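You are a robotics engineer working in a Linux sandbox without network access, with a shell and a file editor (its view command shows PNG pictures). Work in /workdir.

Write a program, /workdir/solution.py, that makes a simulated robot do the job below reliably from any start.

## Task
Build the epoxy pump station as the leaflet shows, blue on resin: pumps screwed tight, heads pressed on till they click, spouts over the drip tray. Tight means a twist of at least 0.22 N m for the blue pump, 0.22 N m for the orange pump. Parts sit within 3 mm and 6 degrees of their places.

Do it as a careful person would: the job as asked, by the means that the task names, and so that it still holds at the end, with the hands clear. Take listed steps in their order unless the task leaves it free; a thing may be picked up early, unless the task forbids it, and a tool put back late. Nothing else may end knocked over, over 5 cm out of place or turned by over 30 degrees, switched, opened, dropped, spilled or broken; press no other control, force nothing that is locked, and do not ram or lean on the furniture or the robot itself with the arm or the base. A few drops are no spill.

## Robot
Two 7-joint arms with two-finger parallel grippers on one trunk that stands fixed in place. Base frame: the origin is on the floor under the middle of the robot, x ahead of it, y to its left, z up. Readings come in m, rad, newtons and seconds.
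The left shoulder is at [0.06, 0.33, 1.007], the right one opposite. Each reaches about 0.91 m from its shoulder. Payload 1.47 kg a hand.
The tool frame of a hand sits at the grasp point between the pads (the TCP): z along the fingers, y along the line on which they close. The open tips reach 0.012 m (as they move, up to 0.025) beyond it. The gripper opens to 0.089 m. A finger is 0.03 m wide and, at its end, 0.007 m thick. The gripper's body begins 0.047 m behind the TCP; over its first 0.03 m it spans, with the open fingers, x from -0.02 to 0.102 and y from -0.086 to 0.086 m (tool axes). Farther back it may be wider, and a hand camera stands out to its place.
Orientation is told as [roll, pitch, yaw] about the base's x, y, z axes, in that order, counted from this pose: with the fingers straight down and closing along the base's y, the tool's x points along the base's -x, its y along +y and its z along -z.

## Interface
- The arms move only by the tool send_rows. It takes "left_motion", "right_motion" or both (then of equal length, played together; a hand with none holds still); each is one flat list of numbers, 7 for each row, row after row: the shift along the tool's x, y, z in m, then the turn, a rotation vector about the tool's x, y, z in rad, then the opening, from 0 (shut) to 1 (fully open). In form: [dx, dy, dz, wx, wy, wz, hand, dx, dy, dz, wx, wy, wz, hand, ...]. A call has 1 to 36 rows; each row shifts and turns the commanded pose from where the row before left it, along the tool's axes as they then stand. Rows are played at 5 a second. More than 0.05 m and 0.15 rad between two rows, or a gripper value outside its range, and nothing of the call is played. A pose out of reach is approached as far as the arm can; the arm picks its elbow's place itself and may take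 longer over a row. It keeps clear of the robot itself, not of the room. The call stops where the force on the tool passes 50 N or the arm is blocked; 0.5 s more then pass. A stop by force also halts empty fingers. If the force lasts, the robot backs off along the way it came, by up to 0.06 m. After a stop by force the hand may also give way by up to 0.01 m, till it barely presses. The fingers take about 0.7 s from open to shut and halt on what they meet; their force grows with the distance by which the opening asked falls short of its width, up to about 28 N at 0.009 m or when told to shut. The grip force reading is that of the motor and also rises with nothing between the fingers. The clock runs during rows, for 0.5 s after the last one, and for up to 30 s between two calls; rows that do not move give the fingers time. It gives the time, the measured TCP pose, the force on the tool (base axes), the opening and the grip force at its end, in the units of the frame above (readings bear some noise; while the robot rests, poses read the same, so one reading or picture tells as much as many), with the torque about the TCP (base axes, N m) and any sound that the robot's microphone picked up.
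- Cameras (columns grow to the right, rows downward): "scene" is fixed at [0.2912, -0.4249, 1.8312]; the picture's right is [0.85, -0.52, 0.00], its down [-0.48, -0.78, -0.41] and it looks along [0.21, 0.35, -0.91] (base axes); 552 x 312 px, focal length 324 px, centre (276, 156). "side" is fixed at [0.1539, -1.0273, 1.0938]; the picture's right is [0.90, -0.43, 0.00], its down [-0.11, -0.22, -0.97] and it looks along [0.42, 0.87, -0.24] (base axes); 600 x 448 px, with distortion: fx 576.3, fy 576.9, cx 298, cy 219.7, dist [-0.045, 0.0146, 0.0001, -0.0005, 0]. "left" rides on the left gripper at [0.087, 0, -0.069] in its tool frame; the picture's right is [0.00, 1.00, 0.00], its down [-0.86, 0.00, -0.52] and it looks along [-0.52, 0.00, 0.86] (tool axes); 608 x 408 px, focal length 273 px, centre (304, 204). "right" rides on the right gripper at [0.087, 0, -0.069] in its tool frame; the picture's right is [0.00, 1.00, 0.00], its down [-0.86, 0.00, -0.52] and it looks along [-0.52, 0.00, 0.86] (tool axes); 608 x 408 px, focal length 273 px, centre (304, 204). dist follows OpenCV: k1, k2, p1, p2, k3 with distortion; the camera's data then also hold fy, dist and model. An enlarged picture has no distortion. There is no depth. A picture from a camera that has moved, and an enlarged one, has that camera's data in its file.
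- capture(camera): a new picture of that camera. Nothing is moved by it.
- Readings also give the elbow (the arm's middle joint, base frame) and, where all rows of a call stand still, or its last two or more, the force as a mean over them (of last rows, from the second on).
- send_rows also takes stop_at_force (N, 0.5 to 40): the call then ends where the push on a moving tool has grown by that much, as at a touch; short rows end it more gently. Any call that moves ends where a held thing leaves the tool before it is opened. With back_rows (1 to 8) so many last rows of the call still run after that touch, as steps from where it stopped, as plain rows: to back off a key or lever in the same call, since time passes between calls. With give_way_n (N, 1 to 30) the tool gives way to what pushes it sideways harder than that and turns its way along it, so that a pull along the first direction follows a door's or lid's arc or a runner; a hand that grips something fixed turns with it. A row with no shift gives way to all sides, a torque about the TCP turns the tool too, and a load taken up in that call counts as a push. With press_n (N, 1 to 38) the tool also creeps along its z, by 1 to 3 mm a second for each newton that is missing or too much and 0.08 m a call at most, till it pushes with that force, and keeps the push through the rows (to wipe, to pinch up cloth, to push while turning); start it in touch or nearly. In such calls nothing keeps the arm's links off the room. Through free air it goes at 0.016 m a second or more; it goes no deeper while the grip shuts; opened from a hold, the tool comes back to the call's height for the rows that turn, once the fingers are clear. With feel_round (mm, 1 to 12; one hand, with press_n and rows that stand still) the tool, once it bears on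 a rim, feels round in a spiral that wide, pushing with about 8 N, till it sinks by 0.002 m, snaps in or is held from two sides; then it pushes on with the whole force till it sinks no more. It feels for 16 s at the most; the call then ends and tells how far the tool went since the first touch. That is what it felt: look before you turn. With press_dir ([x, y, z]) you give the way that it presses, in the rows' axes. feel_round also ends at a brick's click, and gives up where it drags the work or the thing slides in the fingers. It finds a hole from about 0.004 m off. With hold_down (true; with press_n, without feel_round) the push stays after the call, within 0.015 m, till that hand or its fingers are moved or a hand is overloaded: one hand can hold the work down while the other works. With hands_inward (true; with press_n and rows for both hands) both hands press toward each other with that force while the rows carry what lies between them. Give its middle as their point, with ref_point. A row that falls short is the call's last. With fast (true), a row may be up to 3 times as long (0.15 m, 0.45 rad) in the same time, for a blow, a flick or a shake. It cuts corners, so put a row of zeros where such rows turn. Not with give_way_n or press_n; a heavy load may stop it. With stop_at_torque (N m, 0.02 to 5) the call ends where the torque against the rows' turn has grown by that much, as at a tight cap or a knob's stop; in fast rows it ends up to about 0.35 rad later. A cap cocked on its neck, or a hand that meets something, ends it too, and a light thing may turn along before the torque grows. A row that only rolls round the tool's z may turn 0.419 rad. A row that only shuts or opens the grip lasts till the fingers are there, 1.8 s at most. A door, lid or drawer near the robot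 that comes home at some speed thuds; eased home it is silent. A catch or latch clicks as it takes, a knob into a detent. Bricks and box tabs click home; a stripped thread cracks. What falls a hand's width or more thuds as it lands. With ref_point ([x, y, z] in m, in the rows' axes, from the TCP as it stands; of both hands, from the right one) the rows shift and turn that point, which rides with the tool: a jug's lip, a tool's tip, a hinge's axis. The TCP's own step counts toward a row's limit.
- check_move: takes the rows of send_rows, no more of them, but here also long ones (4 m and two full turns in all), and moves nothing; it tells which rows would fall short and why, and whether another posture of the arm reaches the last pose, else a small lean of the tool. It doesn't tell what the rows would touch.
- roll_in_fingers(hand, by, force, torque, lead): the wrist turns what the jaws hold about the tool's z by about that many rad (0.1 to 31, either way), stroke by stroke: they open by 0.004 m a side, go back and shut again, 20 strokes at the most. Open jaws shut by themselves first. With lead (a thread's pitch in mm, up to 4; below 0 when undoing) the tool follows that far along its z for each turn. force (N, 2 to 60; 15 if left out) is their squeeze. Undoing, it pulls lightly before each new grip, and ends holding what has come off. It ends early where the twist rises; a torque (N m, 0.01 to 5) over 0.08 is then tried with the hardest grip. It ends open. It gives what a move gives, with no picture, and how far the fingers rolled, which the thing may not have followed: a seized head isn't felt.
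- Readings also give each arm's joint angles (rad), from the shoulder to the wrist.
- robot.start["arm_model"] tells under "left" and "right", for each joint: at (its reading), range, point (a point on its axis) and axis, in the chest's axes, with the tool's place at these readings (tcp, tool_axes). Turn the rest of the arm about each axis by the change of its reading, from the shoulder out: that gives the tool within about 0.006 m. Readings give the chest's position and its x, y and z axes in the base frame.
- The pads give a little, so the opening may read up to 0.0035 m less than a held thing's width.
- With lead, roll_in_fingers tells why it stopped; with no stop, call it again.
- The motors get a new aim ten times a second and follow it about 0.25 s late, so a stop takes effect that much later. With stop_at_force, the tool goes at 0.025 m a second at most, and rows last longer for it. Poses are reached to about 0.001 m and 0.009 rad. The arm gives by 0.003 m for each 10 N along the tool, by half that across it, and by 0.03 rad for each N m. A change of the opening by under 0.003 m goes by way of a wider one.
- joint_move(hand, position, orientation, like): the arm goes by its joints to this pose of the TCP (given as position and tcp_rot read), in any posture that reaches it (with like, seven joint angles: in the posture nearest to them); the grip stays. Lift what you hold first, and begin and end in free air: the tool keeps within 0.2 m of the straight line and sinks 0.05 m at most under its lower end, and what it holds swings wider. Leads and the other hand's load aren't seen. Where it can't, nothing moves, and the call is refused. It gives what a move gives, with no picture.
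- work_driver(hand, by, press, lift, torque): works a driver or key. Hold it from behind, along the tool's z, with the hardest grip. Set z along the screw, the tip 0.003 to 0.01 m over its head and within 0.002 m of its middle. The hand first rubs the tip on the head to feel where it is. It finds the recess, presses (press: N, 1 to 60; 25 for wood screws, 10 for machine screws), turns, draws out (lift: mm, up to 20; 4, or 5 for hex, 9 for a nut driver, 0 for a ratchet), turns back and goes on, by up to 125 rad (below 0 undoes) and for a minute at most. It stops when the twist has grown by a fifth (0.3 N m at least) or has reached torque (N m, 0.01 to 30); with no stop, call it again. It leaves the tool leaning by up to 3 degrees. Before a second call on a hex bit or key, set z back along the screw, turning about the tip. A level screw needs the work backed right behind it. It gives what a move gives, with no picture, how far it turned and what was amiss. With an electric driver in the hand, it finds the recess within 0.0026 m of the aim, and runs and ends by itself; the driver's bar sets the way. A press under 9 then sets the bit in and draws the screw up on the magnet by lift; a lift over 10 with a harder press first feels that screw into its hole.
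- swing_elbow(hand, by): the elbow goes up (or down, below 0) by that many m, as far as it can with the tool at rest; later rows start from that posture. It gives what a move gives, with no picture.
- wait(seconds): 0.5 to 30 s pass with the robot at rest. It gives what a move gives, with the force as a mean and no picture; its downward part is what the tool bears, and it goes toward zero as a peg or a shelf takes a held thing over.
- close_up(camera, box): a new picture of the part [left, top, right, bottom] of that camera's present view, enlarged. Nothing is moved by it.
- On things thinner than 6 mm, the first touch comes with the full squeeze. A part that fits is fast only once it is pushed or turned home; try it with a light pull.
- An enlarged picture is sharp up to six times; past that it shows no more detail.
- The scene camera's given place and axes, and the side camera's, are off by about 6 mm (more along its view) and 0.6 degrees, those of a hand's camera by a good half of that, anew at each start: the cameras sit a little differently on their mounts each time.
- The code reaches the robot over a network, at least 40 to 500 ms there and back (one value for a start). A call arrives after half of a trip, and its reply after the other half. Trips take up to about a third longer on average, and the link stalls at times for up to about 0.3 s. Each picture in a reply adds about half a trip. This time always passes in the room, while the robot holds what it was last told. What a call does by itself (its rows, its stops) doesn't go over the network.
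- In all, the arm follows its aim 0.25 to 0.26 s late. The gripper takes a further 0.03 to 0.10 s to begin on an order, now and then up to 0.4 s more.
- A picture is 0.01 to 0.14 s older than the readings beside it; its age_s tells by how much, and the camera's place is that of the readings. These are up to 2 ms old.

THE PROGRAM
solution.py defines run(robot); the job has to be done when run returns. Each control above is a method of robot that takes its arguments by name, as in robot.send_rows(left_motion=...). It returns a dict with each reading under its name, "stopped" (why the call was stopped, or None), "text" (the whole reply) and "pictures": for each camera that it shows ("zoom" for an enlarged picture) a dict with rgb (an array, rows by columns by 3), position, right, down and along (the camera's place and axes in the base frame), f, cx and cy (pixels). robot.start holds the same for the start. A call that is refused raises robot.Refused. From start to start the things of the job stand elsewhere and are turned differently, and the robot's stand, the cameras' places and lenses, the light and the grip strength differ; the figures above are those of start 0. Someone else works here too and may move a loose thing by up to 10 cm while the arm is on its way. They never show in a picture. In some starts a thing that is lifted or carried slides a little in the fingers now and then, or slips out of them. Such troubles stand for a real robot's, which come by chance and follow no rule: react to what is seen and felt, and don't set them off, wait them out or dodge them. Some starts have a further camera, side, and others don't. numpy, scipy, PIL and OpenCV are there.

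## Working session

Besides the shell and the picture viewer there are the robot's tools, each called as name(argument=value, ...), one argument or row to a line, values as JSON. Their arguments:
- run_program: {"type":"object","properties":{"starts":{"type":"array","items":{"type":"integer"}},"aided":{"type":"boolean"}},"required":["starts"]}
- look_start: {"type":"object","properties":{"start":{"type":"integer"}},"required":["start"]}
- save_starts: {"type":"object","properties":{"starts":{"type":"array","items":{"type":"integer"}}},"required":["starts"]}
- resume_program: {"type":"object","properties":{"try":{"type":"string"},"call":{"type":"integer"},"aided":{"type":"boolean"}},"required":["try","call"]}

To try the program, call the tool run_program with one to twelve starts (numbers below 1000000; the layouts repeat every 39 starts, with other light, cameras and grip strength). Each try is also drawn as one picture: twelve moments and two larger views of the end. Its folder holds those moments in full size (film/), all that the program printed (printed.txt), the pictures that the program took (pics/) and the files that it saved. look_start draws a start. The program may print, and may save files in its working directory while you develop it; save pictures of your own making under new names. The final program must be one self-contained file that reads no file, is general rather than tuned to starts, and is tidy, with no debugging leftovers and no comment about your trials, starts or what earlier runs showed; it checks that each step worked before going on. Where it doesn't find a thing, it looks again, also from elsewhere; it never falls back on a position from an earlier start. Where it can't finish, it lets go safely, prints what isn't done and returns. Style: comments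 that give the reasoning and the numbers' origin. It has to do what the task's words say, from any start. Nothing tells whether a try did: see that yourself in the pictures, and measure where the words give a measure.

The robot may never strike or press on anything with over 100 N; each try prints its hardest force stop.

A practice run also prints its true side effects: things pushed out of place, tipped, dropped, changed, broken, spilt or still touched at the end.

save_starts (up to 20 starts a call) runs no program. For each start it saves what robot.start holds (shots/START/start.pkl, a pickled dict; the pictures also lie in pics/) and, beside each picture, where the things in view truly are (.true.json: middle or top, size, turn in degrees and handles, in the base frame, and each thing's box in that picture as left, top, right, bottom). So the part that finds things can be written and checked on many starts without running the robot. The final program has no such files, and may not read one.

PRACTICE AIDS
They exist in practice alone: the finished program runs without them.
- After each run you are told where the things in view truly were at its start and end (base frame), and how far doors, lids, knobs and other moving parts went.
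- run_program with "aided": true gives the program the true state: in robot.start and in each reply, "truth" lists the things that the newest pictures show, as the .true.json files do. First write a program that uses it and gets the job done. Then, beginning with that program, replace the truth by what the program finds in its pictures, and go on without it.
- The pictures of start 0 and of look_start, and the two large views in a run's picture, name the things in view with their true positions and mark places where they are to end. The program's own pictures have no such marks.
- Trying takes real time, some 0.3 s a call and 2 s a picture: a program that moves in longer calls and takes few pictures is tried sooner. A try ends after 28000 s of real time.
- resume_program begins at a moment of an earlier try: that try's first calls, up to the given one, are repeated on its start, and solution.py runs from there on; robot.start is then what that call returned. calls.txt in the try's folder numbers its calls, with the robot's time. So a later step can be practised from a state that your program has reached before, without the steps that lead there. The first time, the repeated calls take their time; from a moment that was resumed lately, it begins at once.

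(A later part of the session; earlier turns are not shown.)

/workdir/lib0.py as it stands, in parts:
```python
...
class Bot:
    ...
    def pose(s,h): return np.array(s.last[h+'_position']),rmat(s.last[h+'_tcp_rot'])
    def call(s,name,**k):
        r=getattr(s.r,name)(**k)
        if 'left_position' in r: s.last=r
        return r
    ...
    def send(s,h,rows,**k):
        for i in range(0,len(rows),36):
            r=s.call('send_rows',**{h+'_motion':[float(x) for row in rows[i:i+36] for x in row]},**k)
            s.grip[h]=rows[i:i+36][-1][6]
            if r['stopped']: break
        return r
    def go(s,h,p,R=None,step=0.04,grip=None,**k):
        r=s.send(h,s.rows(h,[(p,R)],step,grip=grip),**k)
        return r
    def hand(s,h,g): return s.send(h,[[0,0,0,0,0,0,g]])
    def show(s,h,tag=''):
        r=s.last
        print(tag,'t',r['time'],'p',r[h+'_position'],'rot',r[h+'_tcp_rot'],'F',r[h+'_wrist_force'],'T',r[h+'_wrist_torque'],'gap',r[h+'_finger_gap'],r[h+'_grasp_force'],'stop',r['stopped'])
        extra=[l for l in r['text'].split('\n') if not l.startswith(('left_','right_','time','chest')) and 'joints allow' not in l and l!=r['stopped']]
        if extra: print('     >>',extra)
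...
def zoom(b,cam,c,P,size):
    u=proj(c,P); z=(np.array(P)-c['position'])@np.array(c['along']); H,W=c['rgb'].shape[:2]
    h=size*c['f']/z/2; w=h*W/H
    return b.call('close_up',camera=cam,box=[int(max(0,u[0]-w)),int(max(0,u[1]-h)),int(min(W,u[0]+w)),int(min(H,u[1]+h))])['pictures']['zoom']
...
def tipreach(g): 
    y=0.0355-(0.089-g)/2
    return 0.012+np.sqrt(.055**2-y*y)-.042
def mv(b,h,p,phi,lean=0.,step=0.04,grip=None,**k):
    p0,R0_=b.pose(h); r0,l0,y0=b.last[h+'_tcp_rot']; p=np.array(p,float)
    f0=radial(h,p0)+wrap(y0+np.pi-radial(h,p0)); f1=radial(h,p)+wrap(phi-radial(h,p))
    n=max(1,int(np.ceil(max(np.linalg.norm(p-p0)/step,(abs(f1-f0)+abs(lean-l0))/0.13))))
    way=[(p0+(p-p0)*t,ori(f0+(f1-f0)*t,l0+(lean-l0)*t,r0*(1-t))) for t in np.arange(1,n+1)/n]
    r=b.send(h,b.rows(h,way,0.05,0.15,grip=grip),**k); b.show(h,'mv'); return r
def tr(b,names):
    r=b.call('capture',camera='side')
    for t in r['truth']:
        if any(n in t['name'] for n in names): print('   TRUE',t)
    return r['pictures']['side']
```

resume_program(
  try="008_start0",
  call=54,
  aided=true,
)

```text
start 0: the program ran to its end; ended at 192 s after 55 calls; force stops 0; side effects: pumps pump resin is still touched; picture: runs/009_start0/film.png
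truly, at the start (base frame, m): pump stand middle [0.531, -0.013, 0.761], turned 179.0 degrees; steel drip tray middle [0.474, 0.241, 0.752], turned -83.0 degrees; resin dispenser bottle middle [0.547, 0.298, 0.805], turned 82.0 degrees; dip tube middle [0.634, -0.35, 0.807], turned -90.0 degrees; hardener dispenser bottle middle [0.708, 0.043, 0.801], turned 55.0 degrees; dip tube middle [0.704, -0.351, 0.807], turned -90.0 degrees; blue pump middle [0.542, -0.154, 0.771], turned -57.0 degrees; blue pump head middle [0.615, -0.534, 0.752], turned -54.0 degrees; orange pump middle [0.646, -0.257, 0.775], turned 73.0 degrees; orange pump head middle [0.525, -0.256, 0.756], turned 175.0 degrees; bottle tray middle [0.558, 0.252, 0.746], turned -83.0 degrees; red lead middle [0.486, 0.453, 0.743]; red plug middle [0.59, 0.42, 0.747], turned -90.0 degrees
truly, at the end (base frame, m): pump stand middle [0.531, -0.013, 0.761], turned 179.0 degrees; steel drip tray middle [0.531, 0.026, 0.757], turned -1.0 degrees; resin dispenser bottle middle [0.581, -0.048, 0.811], turned 89.0 degrees; hardener dispenser bottle middle [0.481, -0.047, 0.81], turned 89.0 degrees; dip tube middle [0.481, -0.047, 0.825], turned -90.0 degrees; blue pump middle [0.581, -0.049, 0.899], turned 154.0 degrees; blue pump head middle [0.615, -0.534, 0.752], turned -54.0 degrees; orange pump middle [0.647, -0.258, 0.775], turned 73.0 degrees; orange pump head middle [0.525, -0.256, 0.756], turned 175.0 degrees; pump station leaflet middle [0.877, -0.074, 0.873], turned -94.0 degrees; pump tray middle [0.604, -0.3, 0.76], turned -90.0 degrees; bottle tray middle [0.558, 0.252, 0.746], turned -83.0 degrees; red lead middle [0.486, 0.453, 0.743]; red plug middle [0.59, 0.42, 0.747], turned -90.0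 degrees; yellow lead middle [0.486, 0.601, 0.743]; red plug middle [0.59, 0.486, 0.747], turned -90.0 degrees
changed by as much as was asked; the commanded pose now lies on the row's line, as far along as the tool got
mv t 165.1 p [0.4804, -0.0469, 0.9797] rot [0.0, -0.004, -2.617] F [0.1, -0.1, -0.6] T [-0.01, 0.0, -0.03] gap 0.035 0.0 stop None
   TRUE {'name': 'pump stand', 'centre': [0.531, -0.013, 0.761], 'size': [0.21, 0.16, 0.043], 'yaw': 179.0, 'tilt': 0, 'foot_top_z': [0.74, 0.783]}
   TRUE {'name': 'dip tube', 'centre': [0.58, -0.049, 0.825], 'size': [0.026, 0.026, 0.127], 'yaw': -90.0, 'tilt': 0, 'foot_top_z': [0.762, 0.889]}
   TRUE {'name': 'dip tube', 'centre': [0.481, -0.047, 0.825], 'size': [0.026, 0.026, 0.127], 'yaw': -90.0, 'tilt': 0, 'foot_top_z': [0.762, 0.889]}
mv t 169.1 p [0.5425, -0.1537, 0.9495] rot [0.002, 0.002, 2.094] F [0.5, -0.6, 0.7] T [-0.04, -0.01, -0.01] gap 0.05 0.1 stop None
mv t 170.7 p [0.5423, -0.1527, 0.8095] rot [-0.001, -0.003, 2.098] F [0.1, 0.3, -0.4] T [0.0, 0.03, 0.02] gap 0.05 0.1 stop None
mv t 173.2 p [0.5412, -0.1546, 0.7689] rot [-0.001, -0.003, 2.098] F [0.6, -0.6, 0.0] T [-0.02, -0.01, -0.02] gap 0.05 0.0 stop None
 t 174.6 p [0.5411, -0.1545, 0.7691] rot [-0.001, -0.003, 2.098] F [-0.2, 0.4, 0.1] T [0.01, -0.06, -0.01] gap 0.0369 27.8 stop None
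mv t 177.5 p [0.5421, -0.1536, 0.8143] rot [0.003, 0.002, 2.09] F [0.1, 0.0, -0.6] T [-0.01, -0.01, -0.01] gap 0.0369 27.3 stop None
mv t 178.9 p [0.5413, -0.1543, 0.9288] rot [-0.004, 0.002, 2.089] F [1.0, -0.9, 0.2] T [0.03, -0.03, 0.0] gap 0.0369 27.4 stop None
mv t 185.5 p [0.5806, -0.0487, 0.9291] rot [-0.002, 0.0, -0.517] F [1.3, 0.6, -0.3] T [0.0, 0.03, 0.0] gap 0.0369 27.9 stop None
   TRUE {'name': 'blue pump', 'centre': [0.581, -0.049, 0.931], 'size': [0.037, 0.037, 0.062], 'yaw': 154.0, 'tilt': 0, 'foot_top_z': [0.9, 0.961]}
   TRUE {'name': 'blue pump head', 'centre': [0.615, -0.534, 0.752], 'size': [0.028, 0.079, 0.024], 'yaw': -54.0, 'tilt': 0, 'foot_top_z': [0.74, 0.764]}
mv t 191.1 p [0.5808, -0.0483, 0.897] rot [-0.003, 0.0, -0.517] F [0.3, 0.5, -0.7] T [0.01, -0.02, 0.02] gap 0.0369 27.8 stop stopped in row 18 (right hand): the force on the tool changed by as much as was asked; the commanded pose now lies on the row's line, as far along as the tool got
   TRUE {'name': 'blue pump', 'centre': [0.581, -0.049, 0.899], 'size': [0.037, 0.037, 0.062], 'yaw': 154.0, 'tilt': 0, 'foot_top_z': [0.868, 0.929]}
   TRUE {'name': 'blue pump head', 'centre': [0.615, -0.534, 0.752], 'size': [0.028, 0.079, 0.024], 'yaw': -54.0, 'tilt': 0, 'foot_top_z': [0.74, 0.764]}
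```

```bash
cd /workdir; cut -c1-200 runs/009*/printed.txt | sed -e "s/'size[^]]*\], //; s/ dispenser / /; s/stopped in row \([0-9]*\).*/row \1/; s/rot \[[^]]*\]//" | tail -32; tail -4 runs/009*/calls.txt
```

```text
 t 124.8 p [0.6343, -0.3501, 0.8829]  F [-0.2, -0.7, -0.8] T [-0.02, 0.01, -0.01] gap 0.012 28.0 stop None
mv t 127.6 p [0.6342, -0.35, 0.9298]  F [-0.5, 0.8, -1.0] T [0.01, -0.06, 0.01] gap 0.012 27.9 stop None
mv t 129.7 p [0.6085, -0.1994, 1.0226]  F [0.6, 0.0, 0.6] T [0.02, -0.01, -0.01] gap 0.012 27.8 stop None
mv t 131.6 p [0.5804, -0.0487, 1.0215]  F [0.6, -0.2, 0.2] T [-0.01, -0.02, 0.0] gap 0.012 27.7 stop None
mv t 138.4 p [0.5809, -0.0488, 0.9008]  F [0.6, 0.4, 0.0] T [0.0, 0.01, 0.0] gap 0.012 28.1 stop row 27
mv t 141.1 p [0.5794, -0.0494, 0.9807]  F [-1.4, -0.8, 0.0] T [0.02, 0.02, -0.01] gap 0.0349 0.1 stop None
   TRUE {'name': 'pump stand', 'centre': [0.531, -0.013, 0.761], 'yaw': 179.0, 'tilt': 0, 'foot_top_z': [0.74, 0.783]}
   TRUE {'name': 'dip tube', 'centre': [0.58, -0.049, 0.825], 'yaw': -90.0, 'tilt': 0, 'foot_top_z': [0.762, 0.889]}
   TRUE {'name': 'dip tube', 'centre': [0.704, -0.351, 0.807], 'yaw': -90.0, 'tilt': 0, 'foot_top_z': [0.744, 0.871]}
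mv t 144.2 p [0.7046, -0.3488, 0.9488]  F [-0.1, 0.8, 0.4] T [-0.05, 0.01, -0.03] gap 0.0349 0.1 stop None
mv t 147.7 p [0.7028, -0.3517, 0.8836]  F [0.4, 0.2, -0.6] T [-0.01, -0.02, 0.02] gap 0.0349 0.1 stop None
 t 149.2 p [0.7028, -0.3517, 0.8839]  F [-0.4, -0.4, 0.1] T [0.01, 0.02, -0.01] gap 0.0119 27.8 stop None
mv t 151.8 p [0.705, -0.3512, 0.9284]  F [0.2, 0.1, -0.2] T [0.0, 0.02, 0.02] gap 0.0119 28.0 stop None
mv t 154.0 p [0.5918, -0.2002, 1.0234]  F [-1.0, -0.7, 0.8] T [-0.02, -0.02, 0.0] gap 0.0119 27.8 stop None
mv t 155.8 p [0.4799, -0.0491, 1.0237]  F [0.7, -0.7, 0.1] T [0.06, 0.04, -0.01] gap 0.0119 27.4 stop None
mv t 162.6 p [0.482, -0.0471, 0.9022]  F [-0.3, 0.1, 0.9] T [0.01, 0.0, -0.01] gap 0.0119 28.2 stop row 27
mv t 165.1 p [0.4804, -0.0469, 0.9797]  F [0.1, -0.1, -0.6] T [-0.01, 0.0, -0.03] gap 0.035 0.0 stop None
   TRUE {'name': 'pump stand', 'centre': [0.531, -0.013, 0.761], 'yaw': 179.0, 'tilt': 0, 'foot_top_z': [0.74, 0.783]}
   TRUE {'name': 'dip tube', 'centre': [0.58, -0.049, 0.825], 'yaw': -90.0, 'tilt': 0, 'foot_top_z': [0.762, 0.889]}
   TRUE {'name': 'dip tube', 'centre': [0.481, -0.047, 0.825], 'yaw': -90.0, 'tilt': 0, 'foot_top_z': [0.762, 0.889]}
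mv t 169.1 p [0.5425, -0.1537, 0.9495]  F [0.5, -0.6, 0.7] T [-0.04, -0.01, -0.01] gap 0.05 0.1 stop None
mv t 170.7 p [0.5423, -0.1527, 0.8095]  F [0.1, 0.3, -0.4] T [0.0, 0.03, 0.02] gap 0.05 0.1 stop None
mv t 173.2 p [0.5412, -0.1546, 0.7689]  F [0.6, -0.6, 0.0] T [-0.02, -0.01, -0.02] gap 0.05 0.0 stop None
 t 174.6 p [0.5411, -0.1545, 0.7691]  F [-0.2, 0.4, 0.1] T [0.01, -0.06, -0.01] gap 0.0369 27.8 stop None
mv t 177.5 p [0.5421, -0.1536, 0.8143]  F [0.1, 0.0, -0.6] T [-0.01, -0.01, -0.01] gap 0.0369 27.3 stop None
mv t 178.9 p [0.5413, -0.1543, 0.9288]  F [1.0, -0.9, 0.2] T [0.03, -0.03, 0.0] gap 0.0369 27.4 stop None
mv t 185.5 p [0.5806, -0.0487, 0.9291]  F [1.3, 0.6, -0.3] T [0.0, 0.03, 0.0] gap 0.0369 27.9 stop None
   TRUE {'name': 'blue pump', 'centre': [0.581, -0.049, 0.931], 'yaw': 154.0, 'tilt': 0, 'foot_top_z': [0.9, 0.961]}
   TRUE {'name': 'blue pump head', 'centre': [0.615, -0.534, 0.752], 'yaw': -54.0, 'tilt': 0, 'foot_top_z': [0.74, 0.764]}
mv t 191.1 p [0.5808, -0.0483, 0.897]  F [0.3, 0.5, -0.7] T [0.01, -0.02, 0.02] gap 0.0369 27.8 stop row 18
   TRUE {'name': 'blue pump', 'centre': [0.581, -0.049, 0.899], 'yaw': 154.0, 'tilt': 0, 'foot_top_z': [0.868, 0.929]}
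   TRUE {'name': 'blue pump head', 'centre': [0.615, -0.534, 0.752], 'yaw': -54.0, 'tilt': 0, 'foot_top_z': [0.74, 0.764]}
106 186.4 s capture
107 191.1 s send_rows
108 191.4 s capture
109 191.9 s capture
```

```bash
cd /workdir; cat > exp.py <<'E'
def run(robot):
    b=Bot(robot); h='right'; b.grip[h]=0
    G=lambda g:g/0.089
    for k in range(12):
        r=b.send(h,[[0,0,0,0,0,.15,0]]*12+[[0]*7]*3,press_n=4,stop_at_torque=0.3); b.show(h,k); tr(b,['blue pump','stand'])
        if r['stopped']: break
        if k%2==1:
            b.hand(h,G(.046)); r=b.send(h,[[0,0,0,0,0,-.36,G(.046)]]*10); b.hand(h,0); b.show(h,'regrip')
    r=b.call('wait',seconds=1); b.show(h); print(r['text'])
E
cat lib0.py exp.py > solution.py
```

```text
(no output)
```

resume_program(
  try="009_start0",
  call=107,
  aided=true,
)

```text
start 0: the program ran to its end; ended at 269 s after 38 calls; force stops 0; side effects: pumps bottle resin is still touched; pumps pump resin is still touched; picture: runs/010_start0/film.png
truly, at the start (base frame, m): pump stand middle [0.531, -0.013, 0.761], turned 179.0 degrees; steel drip tray middle [0.474, 0.241, 0.752], turned -83.0 degrees; resin dispenser bottle middle [0.547, 0.298, 0.805], turned 82.0 degrees; dip tube middle [0.634, -0.35, 0.807], turned -90.0 degrees; hardener dispenser bottle middle [0.708, 0.043, 0.801], turned 55.0 degrees; dip tube middle [0.704, -0.351, 0.807], turned -90.0 degrees; blue pump middle [0.542, -0.154, 0.771], turned -57.0 degrees; blue pump head middle [0.615, -0.534, 0.752], turned -54.0 degrees; orange pump middle [0.646, -0.257, 0.775], turned 73.0 degrees; orange pump head middle [0.525, -0.256, 0.756], turned 175.0 degrees; bottle tray middle [0.558, 0.252, 0.746], turned -83.0 degrees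; red lead middle [0.486, 0.453, 0.743]; red plug middle [0.59, 0.42, 0.747], turned -90.0 degrees
truly, at the end (base frame, m): pump stand middle [0.531, -0.013, 0.761], turned 179.0 degrees; steel drip tray middle [0.531, 0.026, 0.757], turned -1.0 degrees; resin dispenser bottle middle [0.58, -0.048, 0.81], turned 90.0 degrees; hardener dispenser bottle middle [0.481, -0.047, 0.81], turned 89.0 degrees; dip tube middle [0.481, -0.047, 0.825], turned -90.0 degrees; blue pump middle [0.58, -0.048, 0.889], turned 160.0 degrees; blue pump head middle [0.615, -0.534, 0.752], turned -54.0 degrees; orange pump middle [0.647, -0.258, 0.775], turned 73.0 degrees; orange pump head middle [0.525, -0.256, 0.756], turned 175.0 degrees; pump tray middle [0.605, -0.3, 0.76], turned -90.0 degrees; pump station leaflet middle [0.877, -0.074, 0.873], turned -94.0 degrees; red lead middle [0.486, 0.453, 0.743]; bottle tray middle [0.558, 0.252, 0.746], turned -83.0 degrees; red plug middle [0.59, 0.42, 0.747], turned -90.0 degrees; yellow lead middle [0.486, 0.601, 0.743]; red plug middle [0.59, 0.486, 0.747], turned -90.0 degrees
me': 'blue pump head', 'centre': [0.615, -0.534, 0.752], 'size': [0.028, 0.079, 0.024], 'yaw': -54.0, 'tilt': 0, 'foot_top_z': [0.74, 0.764]}
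9 t 256.9 p [0.5811, -0.0482, 0.8793] rot [0.002, 0.003, 2.171] F [-2.2, -0.7, 3.7] T [-0.06, 0.05, 0.08] gap 0.0365 27.6 stop None
   TRUE {'name': 'pump stand', 'centre': [0.531, -0.013, 0.761], 'size': [0.21, 0.16, 0.043], 'yaw': 179.0, 'tilt': 0, 'foot_top_z': [0.74, 0.783]}
   TRUE {'name': 'blue pump', 'centre': [0.581, -0.048, 0.89], 'size': [0.037, 0.037, 0.062], 'yaw': -153.0, 'tilt': 0, 'foot_top_z': [0.859, 0.921]}
   TRUE {'name': 'blue pump head', 'centre': [0.615, -0.534, 0.752], 'size': [0.028, 0.079, 0.024], 'yaw': -54.0, 'tilt': 0, 'foot_top_z': [0.74, 0.764]}
regrip t 263.1 p [0.5807, -0.0489, 0.8786] rot [0.002, -0.002, -0.506] F [1.4, 0.0, 4.0] T [-0.04, 0.01, 0.01] gap 0.0368 27.0 stop None
10 t 266.5 p [0.5804, -0.0487, 0.8786] rot [0.0, -0.002, -1.356] F [0.7, 0.7, 0.6] T [0.01, -0.03, -0.06] gap 0.0368 26.4 stop stopped in row 7 (right hand): the torque grew by the amount asked; the commanded pose is now the measured one
   TRUE {'name': 'pump stand', 'centre': [0.531, -0.013, 0.761], 'size': [0.21, 0.16, 0.043], 'yaw': 179.0, 'tilt': 0, 'foot_top_z': [0.74, 0.783]}
   TRUE {'name': 'blue pump', 'centre': [0.58, -0.048, 0.889], 'size': [0.037, 0.037, 0.062], 'yaw': 160.0, 'tilt': 0, 'foot_top_z': [0.859, 0.92]}
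   TRUE {'name': 'blue pump head', 'centre': [0.615, -0.534, 0.752], 'size': [0.028, 0.079, 0.024], 'yaw': -54.0, 'tilt': 0, 'foot_top_z': [0.74, 0.764]}
 t 268.8 p [0.5806, -0.0488, 0.8786] rot [0.0, -0.002, -1.356] F [-0.5, -0.4, 0.1] T [0.04, 0.04, 0.02] gap 0.0368 27.2 stop None
time: 268.8
left_position: [0.3514, 0.3995, 1.0237]
left_tcp_rot: [-0.003, -0.004, 3.14]
left_wrist_force: [-0.2, -0.1, -0.1]
left_mean force: [-0.03, -0.08, 0.1]
left_wrist_torque: [-0.03, -0.03, 0.03]
left_finger_gap: 0.0646
left_grasp_force: 0.2
left_joint angles: [0.403, -0.712, -0.473, 2.414, -0.312, 1.395, 0.089]
left_elbow: [-0.0754, 0.4155, 1.2585]
right_position: [0.5806, -0.0488, 0.8786]
right_tcp_rot: [0.0, -0.002, -1.356]
right_wrist_force: [-0.5, -0.4, 0.1]
right_mean force: [-0.42, -0.01, -0.02]
right_wrist_torque: [0.04, 0.04, 0.02]
right_finger_gap: 0.0368
right_grasp_force: 27.2
right_joint angles: [0.164, 0.524, 0.405, 1.634, -0.234, 1.033, -1.143]
right_elbow: [0.2418, -0.2783, 1.2381]
chest position: [0.0001, -0.0002, 1.007]
chest axes: [[1.0, 0.0, 0.0], [0.0, 1.0, 0.0], [0.0, 0.0, 1.0]]
```

```bash
cd /workdir; cat > pp.sh <<'E'
cut -c1-400 runs/$1*/printed.txt | sed -e "s/'size[^]]*\], //; s/ dispenser / /; s/; the commanded pose.*//; s/'name': //; s/'centre': //"
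E
sh pp.sh 010 | grep -v 'pump head'
```

```text
0 t 194.8 p [0.5813, -0.048, 0.8957] rot [0.0, 0.004, -2.323] F [0.1, 0.6, 4.3] T [0.02, 0.07, 0.02] gap 0.0365 28.2 stop None
   TRUE {'pump stand', [0.531, -0.013, 0.761], 'yaw': 179.0, 'tilt': 0, 'foot_top_z': [0.74, 0.783]}
   TRUE {'blue pump', [0.581, -0.049, 0.898], 'yaw': 55.0, 'tilt': 0, 'foot_top_z': [0.867, 0.928]}
1 t 199.1 p [0.5809, -0.0493, 0.8946] rot [0.0, 0.004, 2.159] F [-0.7, -0.6, 4.7] T [-0.02, 0.03, 0.02] gap 0.0365 28.2 stop None
   TRUE {'pump stand', [0.531, -0.013, 0.761], 'yaw': 179.0, 'tilt': 0, 'foot_top_z': [0.74, 0.783]}
   TRUE {'blue pump', [0.58, -0.048, 0.897], 'yaw': -48.0, 'tilt': 0, 'foot_top_z': [0.866, 0.928]}
regrip t 205.4 p [0.5805, -0.0484, 0.8933] rot [0.002, -0.002, -0.52] F [0.7, 0.6, -0.7] T [0.05, 0.02, 0.02] gap 0.036 27.8 stop None
2 t 209.3 p [0.5815, -0.0483, 0.8924] rot [-0.002, -0.005, -2.319] F [-1.8, -1.5, 5.2] T [0.0, 0.09, 0.06] gap 0.036 28.3 stop None
   TRUE {'pump stand', [0.531, -0.013, 0.761], 'yaw': 179.0, 'tilt': 0, 'foot_top_z': [0.74, 0.783]}
   TRUE {'blue pump', [0.582, -0.048, 0.896], 'yaw': -151.0, 'tilt': 0, 'foot_top_z': [0.865, 0.927]}
3 t 213.6 p [0.5809, -0.0483, 0.8916] rot [0.002, 0.007, 2.162] F [-1.6, -0.8, 2.6] T [-0.03, 0.03, 0.02] gap 0.036 27.7 stop None
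   TRUE {'pump stand', [0.531, -0.013, 0.761], 'yaw': 179.0, 'tilt': 0, 'foot_top_z': [0.74, 0.783]}
   TRUE {'blue pump', [0.581, -0.048, 0.895], 'yaw': 106.0, 'tilt': 0, 'foot_top_z': [0.864, 0.926]}
regrip t 219.8 p [0.5808, -0.0484, 0.8897] rot [0.002, 0.002, -0.515] F [-1.6, 0.6, 0.8] T [0.05, 0.02, 0.02] gap 0.0358 27.8 stop None
4 t 223.7 p [0.5809, -0.0482, 0.8885] rot [0.002, 0.0, -2.316] F [-2.4, -1.2, 3.8] T [-0.03, 0.03, 0.02] gap 0.0358 27.8 stop None
   TRUE {'pump stand', [0.531, -0.013, 0.761], 'yaw': 179.0, 'tilt': 0, 'foot_top_z': [0.74, 0.783]}
   TRUE {'blue pump', [0.581, -0.048, 0.894], 'yaw': 3.0, 'tilt': 0, 'foot_top_z': [0.863, 0.925]}
5 t 228.1 p [0.581, -0.0482, 0.8879] rot [0.004, 0.0, 2.166] F [-1.4, -0.8, 2.6] T [-0.05, 0.05, 0.04] gap 0.0358 27.8 stop None
   TRUE {'pump stand', [0.531, -0.013, 0.761], 'yaw': 179.0, 'tilt': 0, 'foot_top_z': [0.74, 0.783]}
   TRUE {'blue pump', [0.581, -0.048, 0.893], 'yaw': -100.0, 'tilt': 0, 'foot_top_z': [0.863, 0.924]}
regrip t 234.1 p [0.581, -0.0483, 0.8854] rot [-0.004, 0.0, -0.513] F [-0.3, 0.8, 0.0] T [0.01, 0.02, 0.0] gap 0.0363 27.8 stop None
6 t 237.9 p [0.5811, -0.0481, 0.8846] rot [0.0, -0.002, -2.316] F [-0.7, -1.1, 3.6] T [0.01, 0.08, 0.01] gap 0.0363 28.1 stop None
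   TRUE {'pump stand', [0.531, -0.013, 0.761], 'yaw': 179.0, 'tilt': 0, 'foot_top_z': [0.74, 0.783]}
   TRUE {'blue pump', [0.581, -0.048, 0.893], 'yaw': 157.0, 'tilt': 0, 'foot_top_z': [0.862, 0.923]}
7 t 242.4 p [0.581, -0.0485, 0.8835] rot [-0.002, 0.0, 2.169] F [-1.0, 0.8, 2.6] T [0.01, 0.05, -0.02] gap 0.0363 27.7 stop None
   TRUE {'pump stand', [0.531, -0.013, 0.761], 'yaw': 179.0, 'tilt': 0, 'foot_top_z': [0.74, 0.783]}
   TRUE {'blue pump', [0.581, -0.048, 0.892], 'yaw': 54.0, 'tilt': 0, 'foot_top_z': [0.861, 0.922]}
regrip t 248.8 p [0.5809, -0.0484, 0.8811] rot [0.0, 0.003, -0.511] F [0.4, 0.2, 0.2] T [-0.04, -0.02, 0.03] gap 0.0365 27.6 stop None
8 t 252.7 p [0.5813, -0.0482, 0.8802] rot [0.0, 0.0, -2.314] F [-1.4, -1.2, 3.8] T [-0.02, 0.02, -0.02] gap 0.0365 27.9 stop None
   TRUE {'pump stand', [0.531, -0.013, 0.761], 'yaw': 179.0, 'tilt': 0, 'foot_top_z': [0.74, 0.783]}
   TRUE {'blue pump', [0.581, -0.048, 0.891], 'yaw': -50.0, 'tilt': 0, 'foot_top_z': [0.86, 0.922]}
9 t 256.9 p [0.5811, -0.0482, 0.8793] rot [0.002, 0.003, 2.171] F [-2.2, -0.7, 3.7] T [-0.06, 0.05, 0.08] gap 0.0365 27.6 stop None
   TRUE {'pump stand', [0.531, -0.013, 0.761], 'yaw': 179.0, 'tilt': 0, 'foot_top_z': [0.74, 0.783]}
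   TRUE {'blue pump', [0.581, -0.048, 0.89], 'yaw': -153.0, 'tilt': 0, 'foot_top_z': [0.859, 0.921]}
regrip t 263.1 p [0.5807, -0.0489, 0.8786] rot [0.002, -0.002, -0.506] F [1.4, 0.0, 4.0] T [-0.04, 0.01, 0.01] gap 0.0368 27.0 stop None
10 t 266.5 p [0.5804, -0.0487, 0.8786] rot [0.0, -0.002, -1.356] F [0.7, 0.7, 0.6] T [0.01, -0.03, -0.06] gap 0.0368 26.4 stop stopped in row 7 (right hand): the torque grew by the amount asked
   TRUE {'pump stand', [0.531, -0.013, 0.761], 'yaw': 179.0, 'tilt': 0, 'foot_top_z': [0.74, 0.783]}
   TRUE {'blue pump', [0.58, -0.048, 0.889], 'yaw': 160.0, 'tilt': 0, 'foot_top_z': [0.859, 0.92]}
 t 268.8 p [0.5806, -0.0488, 0.8786] rot [0.0, -0.002, -1.356] F [-0.5, -0.4, 0.1] T [0.04, 0.04, 0.02] gap 0.0368 27.2 stop None
time: 268.8
left_position: [0.3514, 0.3995, 1.0237]
left_tcp_rot: [-0.003, -0.004, 3.14]
left_wrist_force: [-0.2, -0.1, -0.1]
left_mean force: [-0.03, -0.08, 0.1]
left_wrist_torque: [-0.03, -0.03, 0.03]
left_finger_gap: 0.0646
left_grasp_force: 0.2
left_joint angles: [0.403, -0.712, -0.473, 2.414, -0.312, 1.395, 0.089]
left_elbow: [-0.0754, 0.4155, 1.2585]
right_position: [0.5806, -0.0488, 0.8786]
right_tcp_rot: [0.0, -0.002, -1.356]
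right_wrist_force: [-0.5, -0.4, 0.1]
right_mean force: [-0.42, -0.01, -0.02]
right_wrist_torque: [0.04, 0.04, 0.02]
right_finger_gap: 0.0368
right_grasp_force: 27.2
right_joint angles: [0.164, 0.524, 0.405, 1.634, -0.234, 1.033, -1.143]
right_elbow: [0.2418, -0.2783, 1.2381]
chest position: [0.0001, -0.0002, 1.007]
chest axes: [[1.0, 0.0, 0.0], [0.0, 1.0, 0.0], [0.0, 0.0, 1.0]]
```

```bash
cd /workdir; tail -7 runs/010*/calls.txt; cat > exp.py <<'E'
def run(robot):
    b=Bot(robot); h='right'; b.grip[h]=0
    G=lambda g:g/0.089
    b.hand(h,G(.046)); p,R=b.pose(h); b.go(h,[p[0],p[1],.886]); b.hand(h,0); b.show(h)
    for k in range(40):
        r=b.send(h,[[0,0,0,0,0,.1 if k<5 else .04,0]]); b.show(h,k)
        if k%3==0: tr(b,['blue pump','stand','resin'])
        if r['stopped']: break
    r=b.call('wait',seconds=1); b.show(h)
E
cat lib0.py exp.py > solution.py
```

```text
139 257.3 s capture
140 258.7 s send_rows
141 261.7 s send_rows
142 263.1 s send_rows
143 266.5 s send_rows
144 266.8 s capture
145 268.8 s wait
```

resume_program(
  try="010_start0",
  call=142,
  aided=true,
)

```text
start 0: the program ran to its end; ended at 320 s after 58 calls; force stops 0; side effects: pumps pump resin is still touched; picture: runs/011_start0/film.png
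truly, at the start (base frame, m): pump stand middle [0.531, -0.013, 0.761], turned 179.0 degrees; steel drip tray middle [0.474, 0.241, 0.752], turned -83.0 degrees; resin dispenser bottle middle [0.547, 0.298, 0.805], turned 82.0 degrees; dip tube middle [0.634, -0.35, 0.807], turned -90.0 degrees; hardener dispenser bottle middle [0.708, 0.043, 0.801], turned 55.0 degrees; dip tube middle [0.704, -0.351, 0.807], turned -90.0 degrees; blue pump middle [0.542, -0.154, 0.771], turned -57.0 degrees; blue pump head middle [0.615, -0.534, 0.752], turned -54.0 degrees; orange pump middle [0.646, -0.257, 0.775], turned 73.0 degrees; orange pump head middle [0.525, -0.256, 0.756], turned 175.0 degrees; bottle tray middle [0.558, 0.252, 0.746], turned -83.0 degrees; red lead middle [0.486, 0.453, 0.743]; red plug middle [0.59, 0.42, 0.747], turned -90.0 degrees
truly, at the end (base frame, m): pump stand middle [0.531, -0.013, 0.761], turned 179.0 degrees; steel drip tray middle [0.531, 0.026, 0.757], turned -1.0 degrees; resin dispenser bottle middle [0.58, -0.049, 0.811], turned 88.0 degrees; hardener dispenser bottle middle [0.481, -0.047, 0.81], turned 89.0 degrees; dip tube middle [0.481, -0.047, 0.825], turned -90.0 degrees; blue pump middle [0.58, -0.049, 0.89], turned 143.0 degrees; blue pump head middle [0.615, -0.534, 0.752], turned -54.0 degrees; orange pump middle [0.647, -0.258, 0.775], turned 73.0 degrees; orange pump head middle [0.525, -0.256, 0.756], turned 175.0 degrees; pump tray middle [0.605, -0.3, 0.76], turned -90.0 degrees; pump station leaflet middle [0.877, -0.074, 0.873], turned -94.0 degrees; red lead middle [0.486, 0.453, 0.743]; bottle tray middle [0.558, 0.252, 0.746], turned -83.0 degrees; red plug middle [0.59, 0.42, 0.747], turned -90.0 degrees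; yellow lead middle [0.486, 0.601, 0.743]; red plug middle [0.59, 0.486, 0.747], turned -90.0 degrees
8.0, 'tilt': 0, 'foot_top_z': [0.749, 0.872]}
   TRUE {'name': 'blue pump', 'centre': [0.581, -0.049, 0.89], 'size': [0.037, 0.037, 0.062], 'yaw': 143.0, 'tilt': 0, 'foot_top_z': [0.859, 0.92]}
   TRUE {'name': 'blue pump head', 'centre': [0.615, -0.534, 0.752], 'size': [0.028, 0.079, 0.024], 'yaw': -54.0, 'tilt': 0, 'foot_top_z': [0.74, 0.764]}
34 t 310.9 p [0.5811, -0.0478, 0.8862] rot [-0.002, -0.004, -2.196] F [-1.0, -0.3, -0.1] T [-0.03, 0.01, 0.36] gap 0.037 27.1 stop None
35 t 311.9 p [0.5812, -0.0478, 0.8861] rot [-0.002, -0.003, -2.241] F [-0.2, -0.1, -1.4] T [0.0, -0.04, 0.32] gap 0.037 28.1 stop None
36 t 313.0 p [0.5812, -0.0478, 0.8862] rot [-0.002, -0.003, -2.278] F [0.8, -0.8, -0.1] T [-0.04, -0.03, 0.26] gap 0.037 27.5 stop None
   TRUE {'name': 'pump stand', 'centre': [0.531, -0.013, 0.761], 'size': [0.21, 0.16, 0.043], 'yaw': 179.0, 'tilt': 0, 'foot_top_z': [0.74, 0.783]}
   TRUE {'name': 'resin dispenser bottle', 'centre': [0.58, -0.049, 0.811], 'size': [0.052, 0.052, 0.123], 'yaw': 88.0, 'tilt': 0, 'foot_top_z': [0.749, 0.872]}
   TRUE {'name': 'blue pump', 'centre': [0.58, -0.048, 0.89], 'size': [0.037, 0.037, 0.062], 'yaw': 143.0, 'tilt': 0, 'foot_top_z': [0.859, 0.92]}
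   TRUE {'name': 'blue pump head', 'centre': [0.615, -0.534, 0.752], 'size': [0.028, 0.079, 0.024], 'yaw': -54.0, 'tilt': 0, 'foot_top_z': [0.74, 0.764]}
37 t 314.6 p [0.5812, -0.0479, 0.8864] rot [0.0, -0.004, -2.318] F [-1.6, 0.7, -0.3] T [-0.03, -0.01, 0.24] gap 0.037 26.6 stop None
38 t 315.6 p [0.5812, -0.048, 0.8865] rot [0.0, -0.003, -2.363] F [0.6, -0.6, 0.2] T [-0.01, 0.02, 0.16] gap 0.0364 26.3 stop None
39 t 317.4 p [0.5811, -0.0484, 0.8866] rot [-0.002, 0.0, -2.405] F [-0.1, 1.2, 0.1] T [0.02, 0.02, 0.06] gap 0.0364 26.2 stop None
   TRUE {'name': 'pump stand', 'centre': [0.531, -0.013, 0.761], 'size': [0.21, 0.16, 0.043], 'yaw': 179.0, 'tilt': 0, 'foot_top_z': [0.74, 0.783]}
   TRUE {'name': 'resin dispenser bottle', 'centre': [0.58, -0.049, 0.811], 'size': [0.052, 0.052, 0.123], 'yaw': 88.0, 'tilt': 0, 'foot_top_z': [0.749, 0.872]}
   TRUE {'name': 'blue pump', 'centre': [0.58, -0.049, 0.89], 'size': [0.037, 0.037, 0.062], 'yaw': 143.0, 'tilt': 0, 'foot_top_z': [0.859, 0.92]}
   TRUE {'name': 'blue pump head', 'centre': [0.615, -0.534, 0.752], 'size': [0.028, 0.079, 0.024], 'yaw': -54.0, 'tilt': 0, 'foot_top_z': [0.74, 0.764]}
 t 319.7 p [0.581, -0.0487, 0.8867] rot [-0.002, -0.002, -2.405] F [1.0, 1.1, 0.9] T [0.11, 0.01, 0.05] gap 0.0364 25.7 stop None
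```

```bash
cd /workdir; sh pp.sh 011 | grep -v 'pump head' | sed -e "s/, 'tilt.*//; s/ t [0-9.]* p \[[^]]*\]//; s/stop None//" | awk '/TRUE/{printf "%s", $0; next}{printf "\n%s",$0}' | sed -e 's/   TRUE//g'
```

```text
 rot [0.0, -0.002, -0.51] F [0.0, 0.0, -0.1] T [-0.01, -0.02, 0.01] gap 0.0368 27.4 
0 rot [0.0, -0.002, -0.607] F [-0.2, -0.8, 1.5] T [-0.04, 0.03, 0.0] gap 0.0368 27.6  {'pump stand', [0.531, -0.013, 0.761], 'yaw': 179.0 {'resin bottle', [0.581, -0.048, 0.81], 'yaw': 89.0 {'blue pump', [0.581, -0.048, 0.89], 'yaw': -156.0
1 rot [0.0, -0.002, -0.707] F [0.0, 0.2, 0.2] T [0.01, -0.06, -0.01] gap 0.0368 27.4 
2 rot [0.0, -0.002, -0.808] F [0.0, 0.7, -0.2] T [0.05, 0.02, 0.03] gap 0.0368 27.6 
3 rot [0.0, -0.002, -0.908] F [-0.3, 0.6, 0.1] T [0.02, 0.0, 0.01] gap 0.0368 28.0  {'pump stand', [0.531, -0.013, 0.761], 'yaw': 179.0 {'resin bottle', [0.581, -0.049, 0.81], 'yaw': 88.0 {'blue pump', [0.581, -0.049, 0.89], 'yaw': -173.0
4 rot [0.002, -0.002, -1.011] F [0.3, 0.8, -0.3] T [0.01, -0.02, 0.07] gap 0.0368 27.5 
5 rot [0.002, -0.002, -1.045] F [-0.6, -0.4, -0.3] T [-0.01, 0.03, 0.01] gap 0.0368 28.1 
6 rot [0.002, -0.002, -1.089] F [0.1, 0.0, 0.5] T [0.0, -0.02, 0.03] gap 0.0368 27.3  {'pump stand', [0.531, -0.013, 0.761], 'yaw': 179.0 {'resin bottle', [0.581, -0.049, 0.81], 'yaw': 88.0 {'blue pump', [0.581, -0.049, 0.89], 'yaw': 176.0
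7 rot [0.002, -0.002, -1.129] F [0.0, 0.2, 0.5] T [0.03, -0.01, 0.06] gap 0.0368 28.3 
8 rot [0.001, -0.002, -1.168] F [-0.1, 0.8, 0.1] T [0.01, -0.01, 0.02] gap 0.0368 26.7 
9 rot [0.002, -0.002, -1.208] F [0.6, 0.1, 0.1] T [0.0, -0.01, 0.01] gap 0.0368 27.8  {'pump stand', [0.531, -0.013, 0.761], 'yaw': 179.0 {'resin bottle', [0.581, -0.049, 0.81], 'yaw': 88.0 {'blue pump', [0.581, -0.049, 0.89], 'yaw': 169.0
10 rot [0.002, -0.001, -1.254] F [-0.6, 0.3, 0.3] T [0.0, 0.0, 0.03] gap 0.0368 27.5 
11 rot [0.002, -0.002, -1.286] F [0.5, 0.2, -0.5] T [0.0, 0.01, 0.05] gap 0.0368 27.4 
12 rot [0.002, -0.002, -1.332] F [-0.5, 0.2, -1.0] T [0.01, 0.03, 0.06] gap 0.0368 27.2  {'pump stand', [0.531, -0.013, 0.761], 'yaw': 179.0 {'resin bottle', [0.581, -0.049, 0.81], 'yaw': 88.0 {'blue pump', [0.581, -0.049, 0.89], 'yaw': 162.0
13 rot [0.002, -0.002, -1.372] F [0.6, -1.0, -0.3] T [-0.02, -0.02, 0.03] gap 0.0368 27.7 
14 rot [0.002, -0.002, -1.405] F [0.6, -1.1, 0.8] T [-0.01, -0.02, 0.04] gap 0.0368 27.4 
15 rot [0.002, -0.002, -1.447] F [0.9, 0.7, -0.6] T [0.01, -0.01, 0.11] gap 0.0368 27.6  {'pump stand', [0.531, -0.013, 0.761], 'yaw': 179.0 {'resin bottle', [0.581, -0.049, 0.81], 'yaw': 88.0 {'blue pump', [0.581, -0.049, 0.889], 'yaw': 156.0
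16 rot [0.002, -0.002, -1.487] F [-0.3, -0.2, 0.6] T [-0.01, 0.01, 0.13] gap 0.0368 27.8 
17 rot [0.002, -0.002, -1.52] F [-0.4, -0.1, -0.4] T [0.01, 0.02, 0.19] gap 0.0368 27.1 
18 rot [0.002, -0.004, -1.559] F [0.1, -1.1, -0.8] T [-0.03, 0.0, 0.25] gap 0.0368 27.2  {'pump stand', [0.531, -0.013, 0.761], 'yaw': 179.0 {'resin bottle', [0.581, -0.049, 0.81], 'yaw': 88.0 {'blue pump', [0.58, -0.049, 0.889], 'yaw': 149.0
19 rot [0.002, -0.002, -1.595] F [-0.3, 0.4, 0.2] T [0.0, -0.03, 0.33] gap 0.0368 27.2 
20 rot [0.0, -0.002, -1.639] F [0.0, 0.8, -0.5] T [-0.01, 0.05, 0.25] gap 0.0368 27.9 
21 rot [0.0, -0.002, -1.684] F [0.0, 0.4, 0.6] T [-0.01, 0.01, 0.22] gap 0.0368 27.1  {'pump stand', [0.531, -0.013, 0.761], 'yaw': 179.0 {'resin bottle', [0.581, -0.049, 0.81], 'yaw': 88.0 {'blue pump', [0.581, -0.049, 0.889], 'yaw': 148.0
22 rot [0.0, -0.002, -1.721] F [-0.1, 0.5, 0.6] T [0.01, -0.01, 0.23] gap 0.0368 27.2 
23 rot [0.0, -0.002, -1.766] F [0.5, 0.1, -0.3] T [0.04, -0.03, 0.14] gap 0.0366 26.1 
24 rot [0.0, -0.002, -1.808] F [-0.2, 0.5, -1.0] T [0.01, 0.02, 0.05] gap 0.036 25.6  {'pump stand', [0.531, -0.013, 0.761], 'yaw': 179.0 {'resin bottle', [0.581, -0.049, 0.81], 'yaw': 88.0 {'blue pump', [0.58, -0.049, 0.889], 'yaw': 148.0
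25 rot [0.0, -0.002, -1.843] F [0.0, -1.3, -0.7] T [-0.01, 0.01, 0.3] gap 0.036 25.1 
26 rot [0.0, -0.002, -1.876] F [0.1, 0.7, -0.6] T [-0.02, 0.02, 0.42] gap 0.0357 24.9 
27 rot [0.0, -0.002, -1.915] F [1.0, 0.5, 0.2] T [0.0, -0.01, 0.48] gap 0.0357 25.2  {'pump stand', [0.531, -0.013, 0.761], 'yaw': 179.0 {'resin bottle', [0.58, -0.049, 0.81], 'yaw': 88.0 {'blue pump', [0.58, -0.049, 0.889], 'yaw': 146.0
28 rot [0.0, -0.002, -1.949] F [0.8, -0.4, -0.7] T [-0.02, -0.01, 0.62] gap 0.0358 25.4 
29 rot [0.0, -0.002, -1.991] F [0.5, 1.3, -0.9] T [0.01, 0.01, 0.51] gap 0.0358 25.9 
30 rot [-0.002, 0.0, -2.032] F [-0.8, 0.2, -1.1] T [-0.03, -0.02, 0.51] gap 0.0363 26.2  {'pump stand', [0.531, -0.013, 0.761], 'yaw': 179.0 {'resin bottle', [0.581, -0.049, 0.811], 'yaw': 88.0 {'blue pump', [0.581, -0.049, 0.889], 'yaw': 144.0
31 rot [-0.002, -0.002, -2.074] F [-0.4, 0.3, -0.7] T [0.0, -0.02, 0.47] gap 0.037 27.0 
32 rot [-0.002, -0.002, -2.117] F [-0.2, -0.6, -0.5] T [0.01, -0.03, 0.41] gap 0.037 27.3 
33 rot [-0.002, -0.002, -2.161] F [-0.2, -0.5, 0.2] T [-0.04, -0.01, 0.3] gap 0.037 27.3  {'pump stand', [0.531, -0.013, 0.761], 'yaw': 179.0 {'resin bottle', [0.581, -0.049, 0.811], 'yaw': 88.0 {'blue pump', [0.581, -0.049, 0.89], 'yaw': 143.0
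34 rot [-0.002, -0.004, -2.196] F [-1.0, -0.3, -0.1] T [-0.03, 0.01, 0.36] gap 0.037 27.1 
35 rot [-0.002, -0.003, -2.241] F [-0.2, -0.1, -1.4] T [0.0, -0.04, 0.32] gap 0.037 28.1 
36 rot [-0.002, -0.003, -2.278] F [0.8, -0.8, -0.1] T [-0.04, -0.03, 0.26] gap 0.037 27.5  {'pump stand', [0.531, -0.013, 0.761], 'yaw': 179.0 {'resin bottle', [0.58, -0.049, 0.811], 'yaw': 88.0 {'blue pump', [0.58, -0.048, 0.89], 'yaw': 143.0
37 rot [0.0, -0.004, -2.318] F [-1.6, 0.7, -0.3] T [-0.03, -0.01, 0.24] gap 0.037 26.6 
38 rot [0.0, -0.003, -2.363] F [0.6, -0.6, 0.2] T [-0.01, 0.02, 0.16] gap 0.0364 26.3 
39 rot [-0.002, 0.0, -2.405] F [-0.1, 1.2, 0.1] T [0.02, 0.02, 0.06] gap 0.0364 26.2  {'pump stand', [0.531, -0.013, 0.761], 'yaw': 179.0 {'resin bottle', [0.58, -0.049, 0.811], 'yaw': 88.0 {'blue pump', [0.58, -0.049, 0.89], 'yaw': 143.0
 rot [-0.002, -0.002, -2.405] F [1.0, 1.1, 0.9] T [0.11, 0.01, 0.05] gap 0.0364 25.7 
```

```bash
cd /workdir; tail -2 runs/011*/calls.txt; cat > exp.py <<'E'
def run(robot):
    b=Bot(robot); h='right'; b.grip[h]=0
    D=np.radians; G=lambda g:g/0.089;Z=np.array([0,0,1.])
    b.hand(h,G(.05)); p,R=b.pose(h); b.go(h,[p[0],p[1],1.0])
    phi=D(-144); P=np.array([.615,-.534,0])-.0255*np.array([np.cos(phi),np.sin(phi),0]); z=.74+.003+tipreach(.028)
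    mv(b,h,P+Z*.95,phi,grip=G(.045)); mv(b,h,P+Z*(z+.04),phi); b.call('capture',camera=h);mv(b,h,P+Z*z,phi,stop_at_force=5); b.hand(h,0); b.show(h)
    mv(b,h,P+Z*(z+.045),phi,step=.005); mv(b,h,P+Z*(z+.2),phi); phi=D(89); T=np.array([.5803,-.0488,0])
    mv(b,h,T+Z*(z+.2),phi); b.call('capture',camera=h); tr(b,['blue pump'])
    mv(b,h,T+Z*(z+.15),phi,step=.002,stop_at_force=3); b.call('capture',camera=h);tr(b,['blue pump'])
    for k in range(22):
        r=b.send(h,[[0,0,.001,0,0,0,0]]); b.show(h,k)
        if k%2: tr(b,['blue pump'])
        if r['right_wrist_force'][2]>38: break
    b.hand(h,G(.045)); b.send(h,[[0,0,-.02,0,0,0,G(.045)]]*4); tr(b,['blue pump']); c=b.call('capture',camera='side')['pictures']['side']; zoom(b,'side',c,T+Z*.9,.12)
    # push the stand
    mv(b,h,[.66,-.0,1.02],D(120),grip=0); mv(b,h,[.66,.0,.80],D(120)); mv(b,h,[.66,.0,.768],D(120),stop_at_force=3)
    for k in range(3):
        b.go(h,b.pose(h)[0]+[-.012,0,0],step=.003,stop_at_force=15); b.show(h); tr(b,['stand'])
    b.go(h,b.pose(h)[0]+[.01,0,.1])
E
cat lib0.py exp.py > solution.py
```

```text
199 317.8 s capture
200 319.7 s wait
```

resume_program(
  try="011_start0",
  call=200,
  aided=true,
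)

```text
start 0: the program ran to its end; ended at 437 s after 67 calls; force stops 0; side effects: none; picture: runs/012_start0/film.png
truly, at the start (base frame, m): pump stand middle [0.531, -0.013, 0.761], turned 179.0 degrees; steel drip tray middle [0.474, 0.241, 0.752], turned -83.0 degrees; resin dispenser bottle middle [0.547, 0.298, 0.805], turned 82.0 degrees; dip tube middle [0.634, -0.35, 0.807], turned -90.0 degrees; hardener dispenser bottle middle [0.708, 0.043, 0.801], turned 55.0 degrees; dip tube middle [0.704, -0.351, 0.807], turned -90.0 degrees; blue pump middle [0.542, -0.154, 0.771], turned -57.0 degrees; blue pump head middle [0.615, -0.534, 0.752], turned -54.0 degrees; orange pump middle [0.646, -0.257, 0.775], turned 73.0 degrees; orange pump head middle [0.525, -0.256, 0.756], turned 175.0 degrees; bottle tray middle [0.558, 0.252, 0.746], turned -83.0 degrees; red lead middle [0.486, 0.453, 0.743]; red plug middle [0.59, 0.42, 0.747], turned -90.0 degrees
truly, at the end (base frame, m): pump stand middle [0.513, -0.017, 0.761], turned 177.0 degrees; steel drip tray middle [0.515, 0.022, 0.757], turned -4.0 degrees; resin dispenser bottle middle [0.56, -0.055, 0.81], turned 85.0 degrees; hardener dispenser bottle middle [0.461, -0.049, 0.81], turned 87.0 degrees; dip tube middle [0.462, -0.048, 0.825], turned -92.0 degrees; blue pump middle [0.56, -0.055, 0.889], turned 141.0 degrees; blue pump head middle [0.714, -0.635, 0.752], turned -169.0 degrees; orange pump middle [0.647, -0.258, 0.775], turned 73.0 degrees; orange pump head middle [0.525, -0.256, 0.756], turned 175.0 degrees; pump station leaflet middle [0.877, -0.074, 0.873], turned -94.0 degrees; bottle tray middle [0.558, 0.252, 0.746], turned -83.0 degrees; red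 lead middle [0.486, 0.453, 0.743]; pump tray middle [0.605, -0.3, 0.76], turned -90.0 degrees; red plug middle [0.59, 0.42, 0.747], turned -90.0 degrees; yellow lead middle [0.486, 0.601, 0.743]; red plug middle [0.59, 0.486, 0.747], turned -90.0 degrees
44, 0.89], 'size': [0.037, 0.037, 0.062], 'yaw': 145.0, 'tilt': 2, 'foot_top_z': [0.859, 0.922]}
   TRUE {'name': 'blue pump head', 'centre': [0.714, -0.635, 0.752], 'size': [0.028, 0.079, 0.024], 'yaw': -169.0, 'tilt': 86, 'foot_top_z': [0.729, 0.775]}
20 t 414.1 p [0.5891, -0.0695, 0.9053] rot [0.011, 0.007, -1.756] F [-1.7, -5.2, 16.3] T [0.06, 0.09, 0.03] gap 0.0 20.2 stop None
21 t 415.2 p [0.5894, -0.0694, 0.9052] rot [0.011, 0.009, -1.756] F [-3.1, -6.2, 17.5] T [0.09, 0.14, 0.05] gap 0.0 20.0 stop None
   TRUE {'name': 'blue pump', 'centre': [0.581, -0.044, 0.89], 'size': [0.037, 0.037, 0.062], 'yaw': 145.0, 'tilt': 2, 'foot_top_z': [0.859, 0.922]}
   TRUE {'name': 'blue pump head', 'centre': [0.714, -0.635, 0.752], 'size': [0.028, 0.079, 0.024], 'yaw': -169.0, 'tilt': 86, 'foot_top_z': [0.729, 0.775]}
   TRUE {'name': 'blue pump', 'centre': [0.581, -0.049, 0.889], 'size': [0.037, 0.037, 0.062], 'yaw': 145.0, 'tilt': 0, 'foot_top_z': [0.859, 0.92]}
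   TRUE {'name': 'blue pump head', 'centre': [0.714, -0.635, 0.752], 'size': [0.028, 0.079, 0.024], 'yaw': -169.0, 'tilt': 86, 'foot_top_z': [0.729, 0.775]}
mv t 423.3 p [0.6512, -0.0091, 1.0142] rot [0.0, 0.005, -1.134] F [0.2, -0.8, -0.3] T [0.01, -0.03, 0.01] gap 0.0002 17.3 stop None
     >> ['right hand out of reach, approached as far as the arm can: row 6 (row 6: the arm is stretched; short by 0.014 m and 0.087 rad)']
mv t 425.6 p [0.6593, -0.0001, 0.7991] rot [0.0, -0.009, -1.049] F [-0.2, -0.5, -0.6] T [-0.02, 0.0, -0.01] gap 0.0002 16.9 stop None
mv t 427.7 p [0.6604, 0.0004, 0.7683] rot [-0.002, 0.0, -1.042] F [-0.1, 0.4, -1.2] T [-0.01, 0.01, -0.01] gap 0.0002 17.3 stop None
 t 429.5 p [0.6506, 0.0003, 0.771] rot [-0.003, 0.0, -1.042] F [4.4, 2.4, 1.1] T [-0.09, 0.19, 0.04] gap 0.0002 16.7 stop None
   TRUE {'name': 'pump stand', 'centre': [0.531, -0.013, 0.761], 'size': [0.21, 0.16, 0.043], 'yaw': 179.0, 'tilt': 0, 'foot_top_z': [0.74, 0.783]}
 t 431.8 p [0.6427, -0.0018, 0.773] rot [-0.005, 0.002, -1.039] F [12.1, 1.0, -1.0] T [-0.01, 0.43, 0.31] gap 0.0002 16.3 stop None
   TRUE {'name': 'pump stand', 'centre': [0.525, -0.015, 0.761], 'size': [0.21, 0.16, 0.043], 'yaw': 178.0, 'tilt': 0, 'foot_top_z': [0.74, 0.783]}
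 t 434.1 p [0.6307, -0.0022, 0.7735] rot [-0.007, 0.003, -1.039] F [12.7, 2.4, -0.8] T [0.0, 0.34, 0.26] gap 0.0002 17.2 stop None
   TRUE {'name': 'pump stand', 'centre': [0.515, -0.016, 0.761], 'size': [0.21, 0.16, 0.043], 'yaw': 177.0, 'tilt': 0, 'foot_top_z': [0.74, 0.783]}
```

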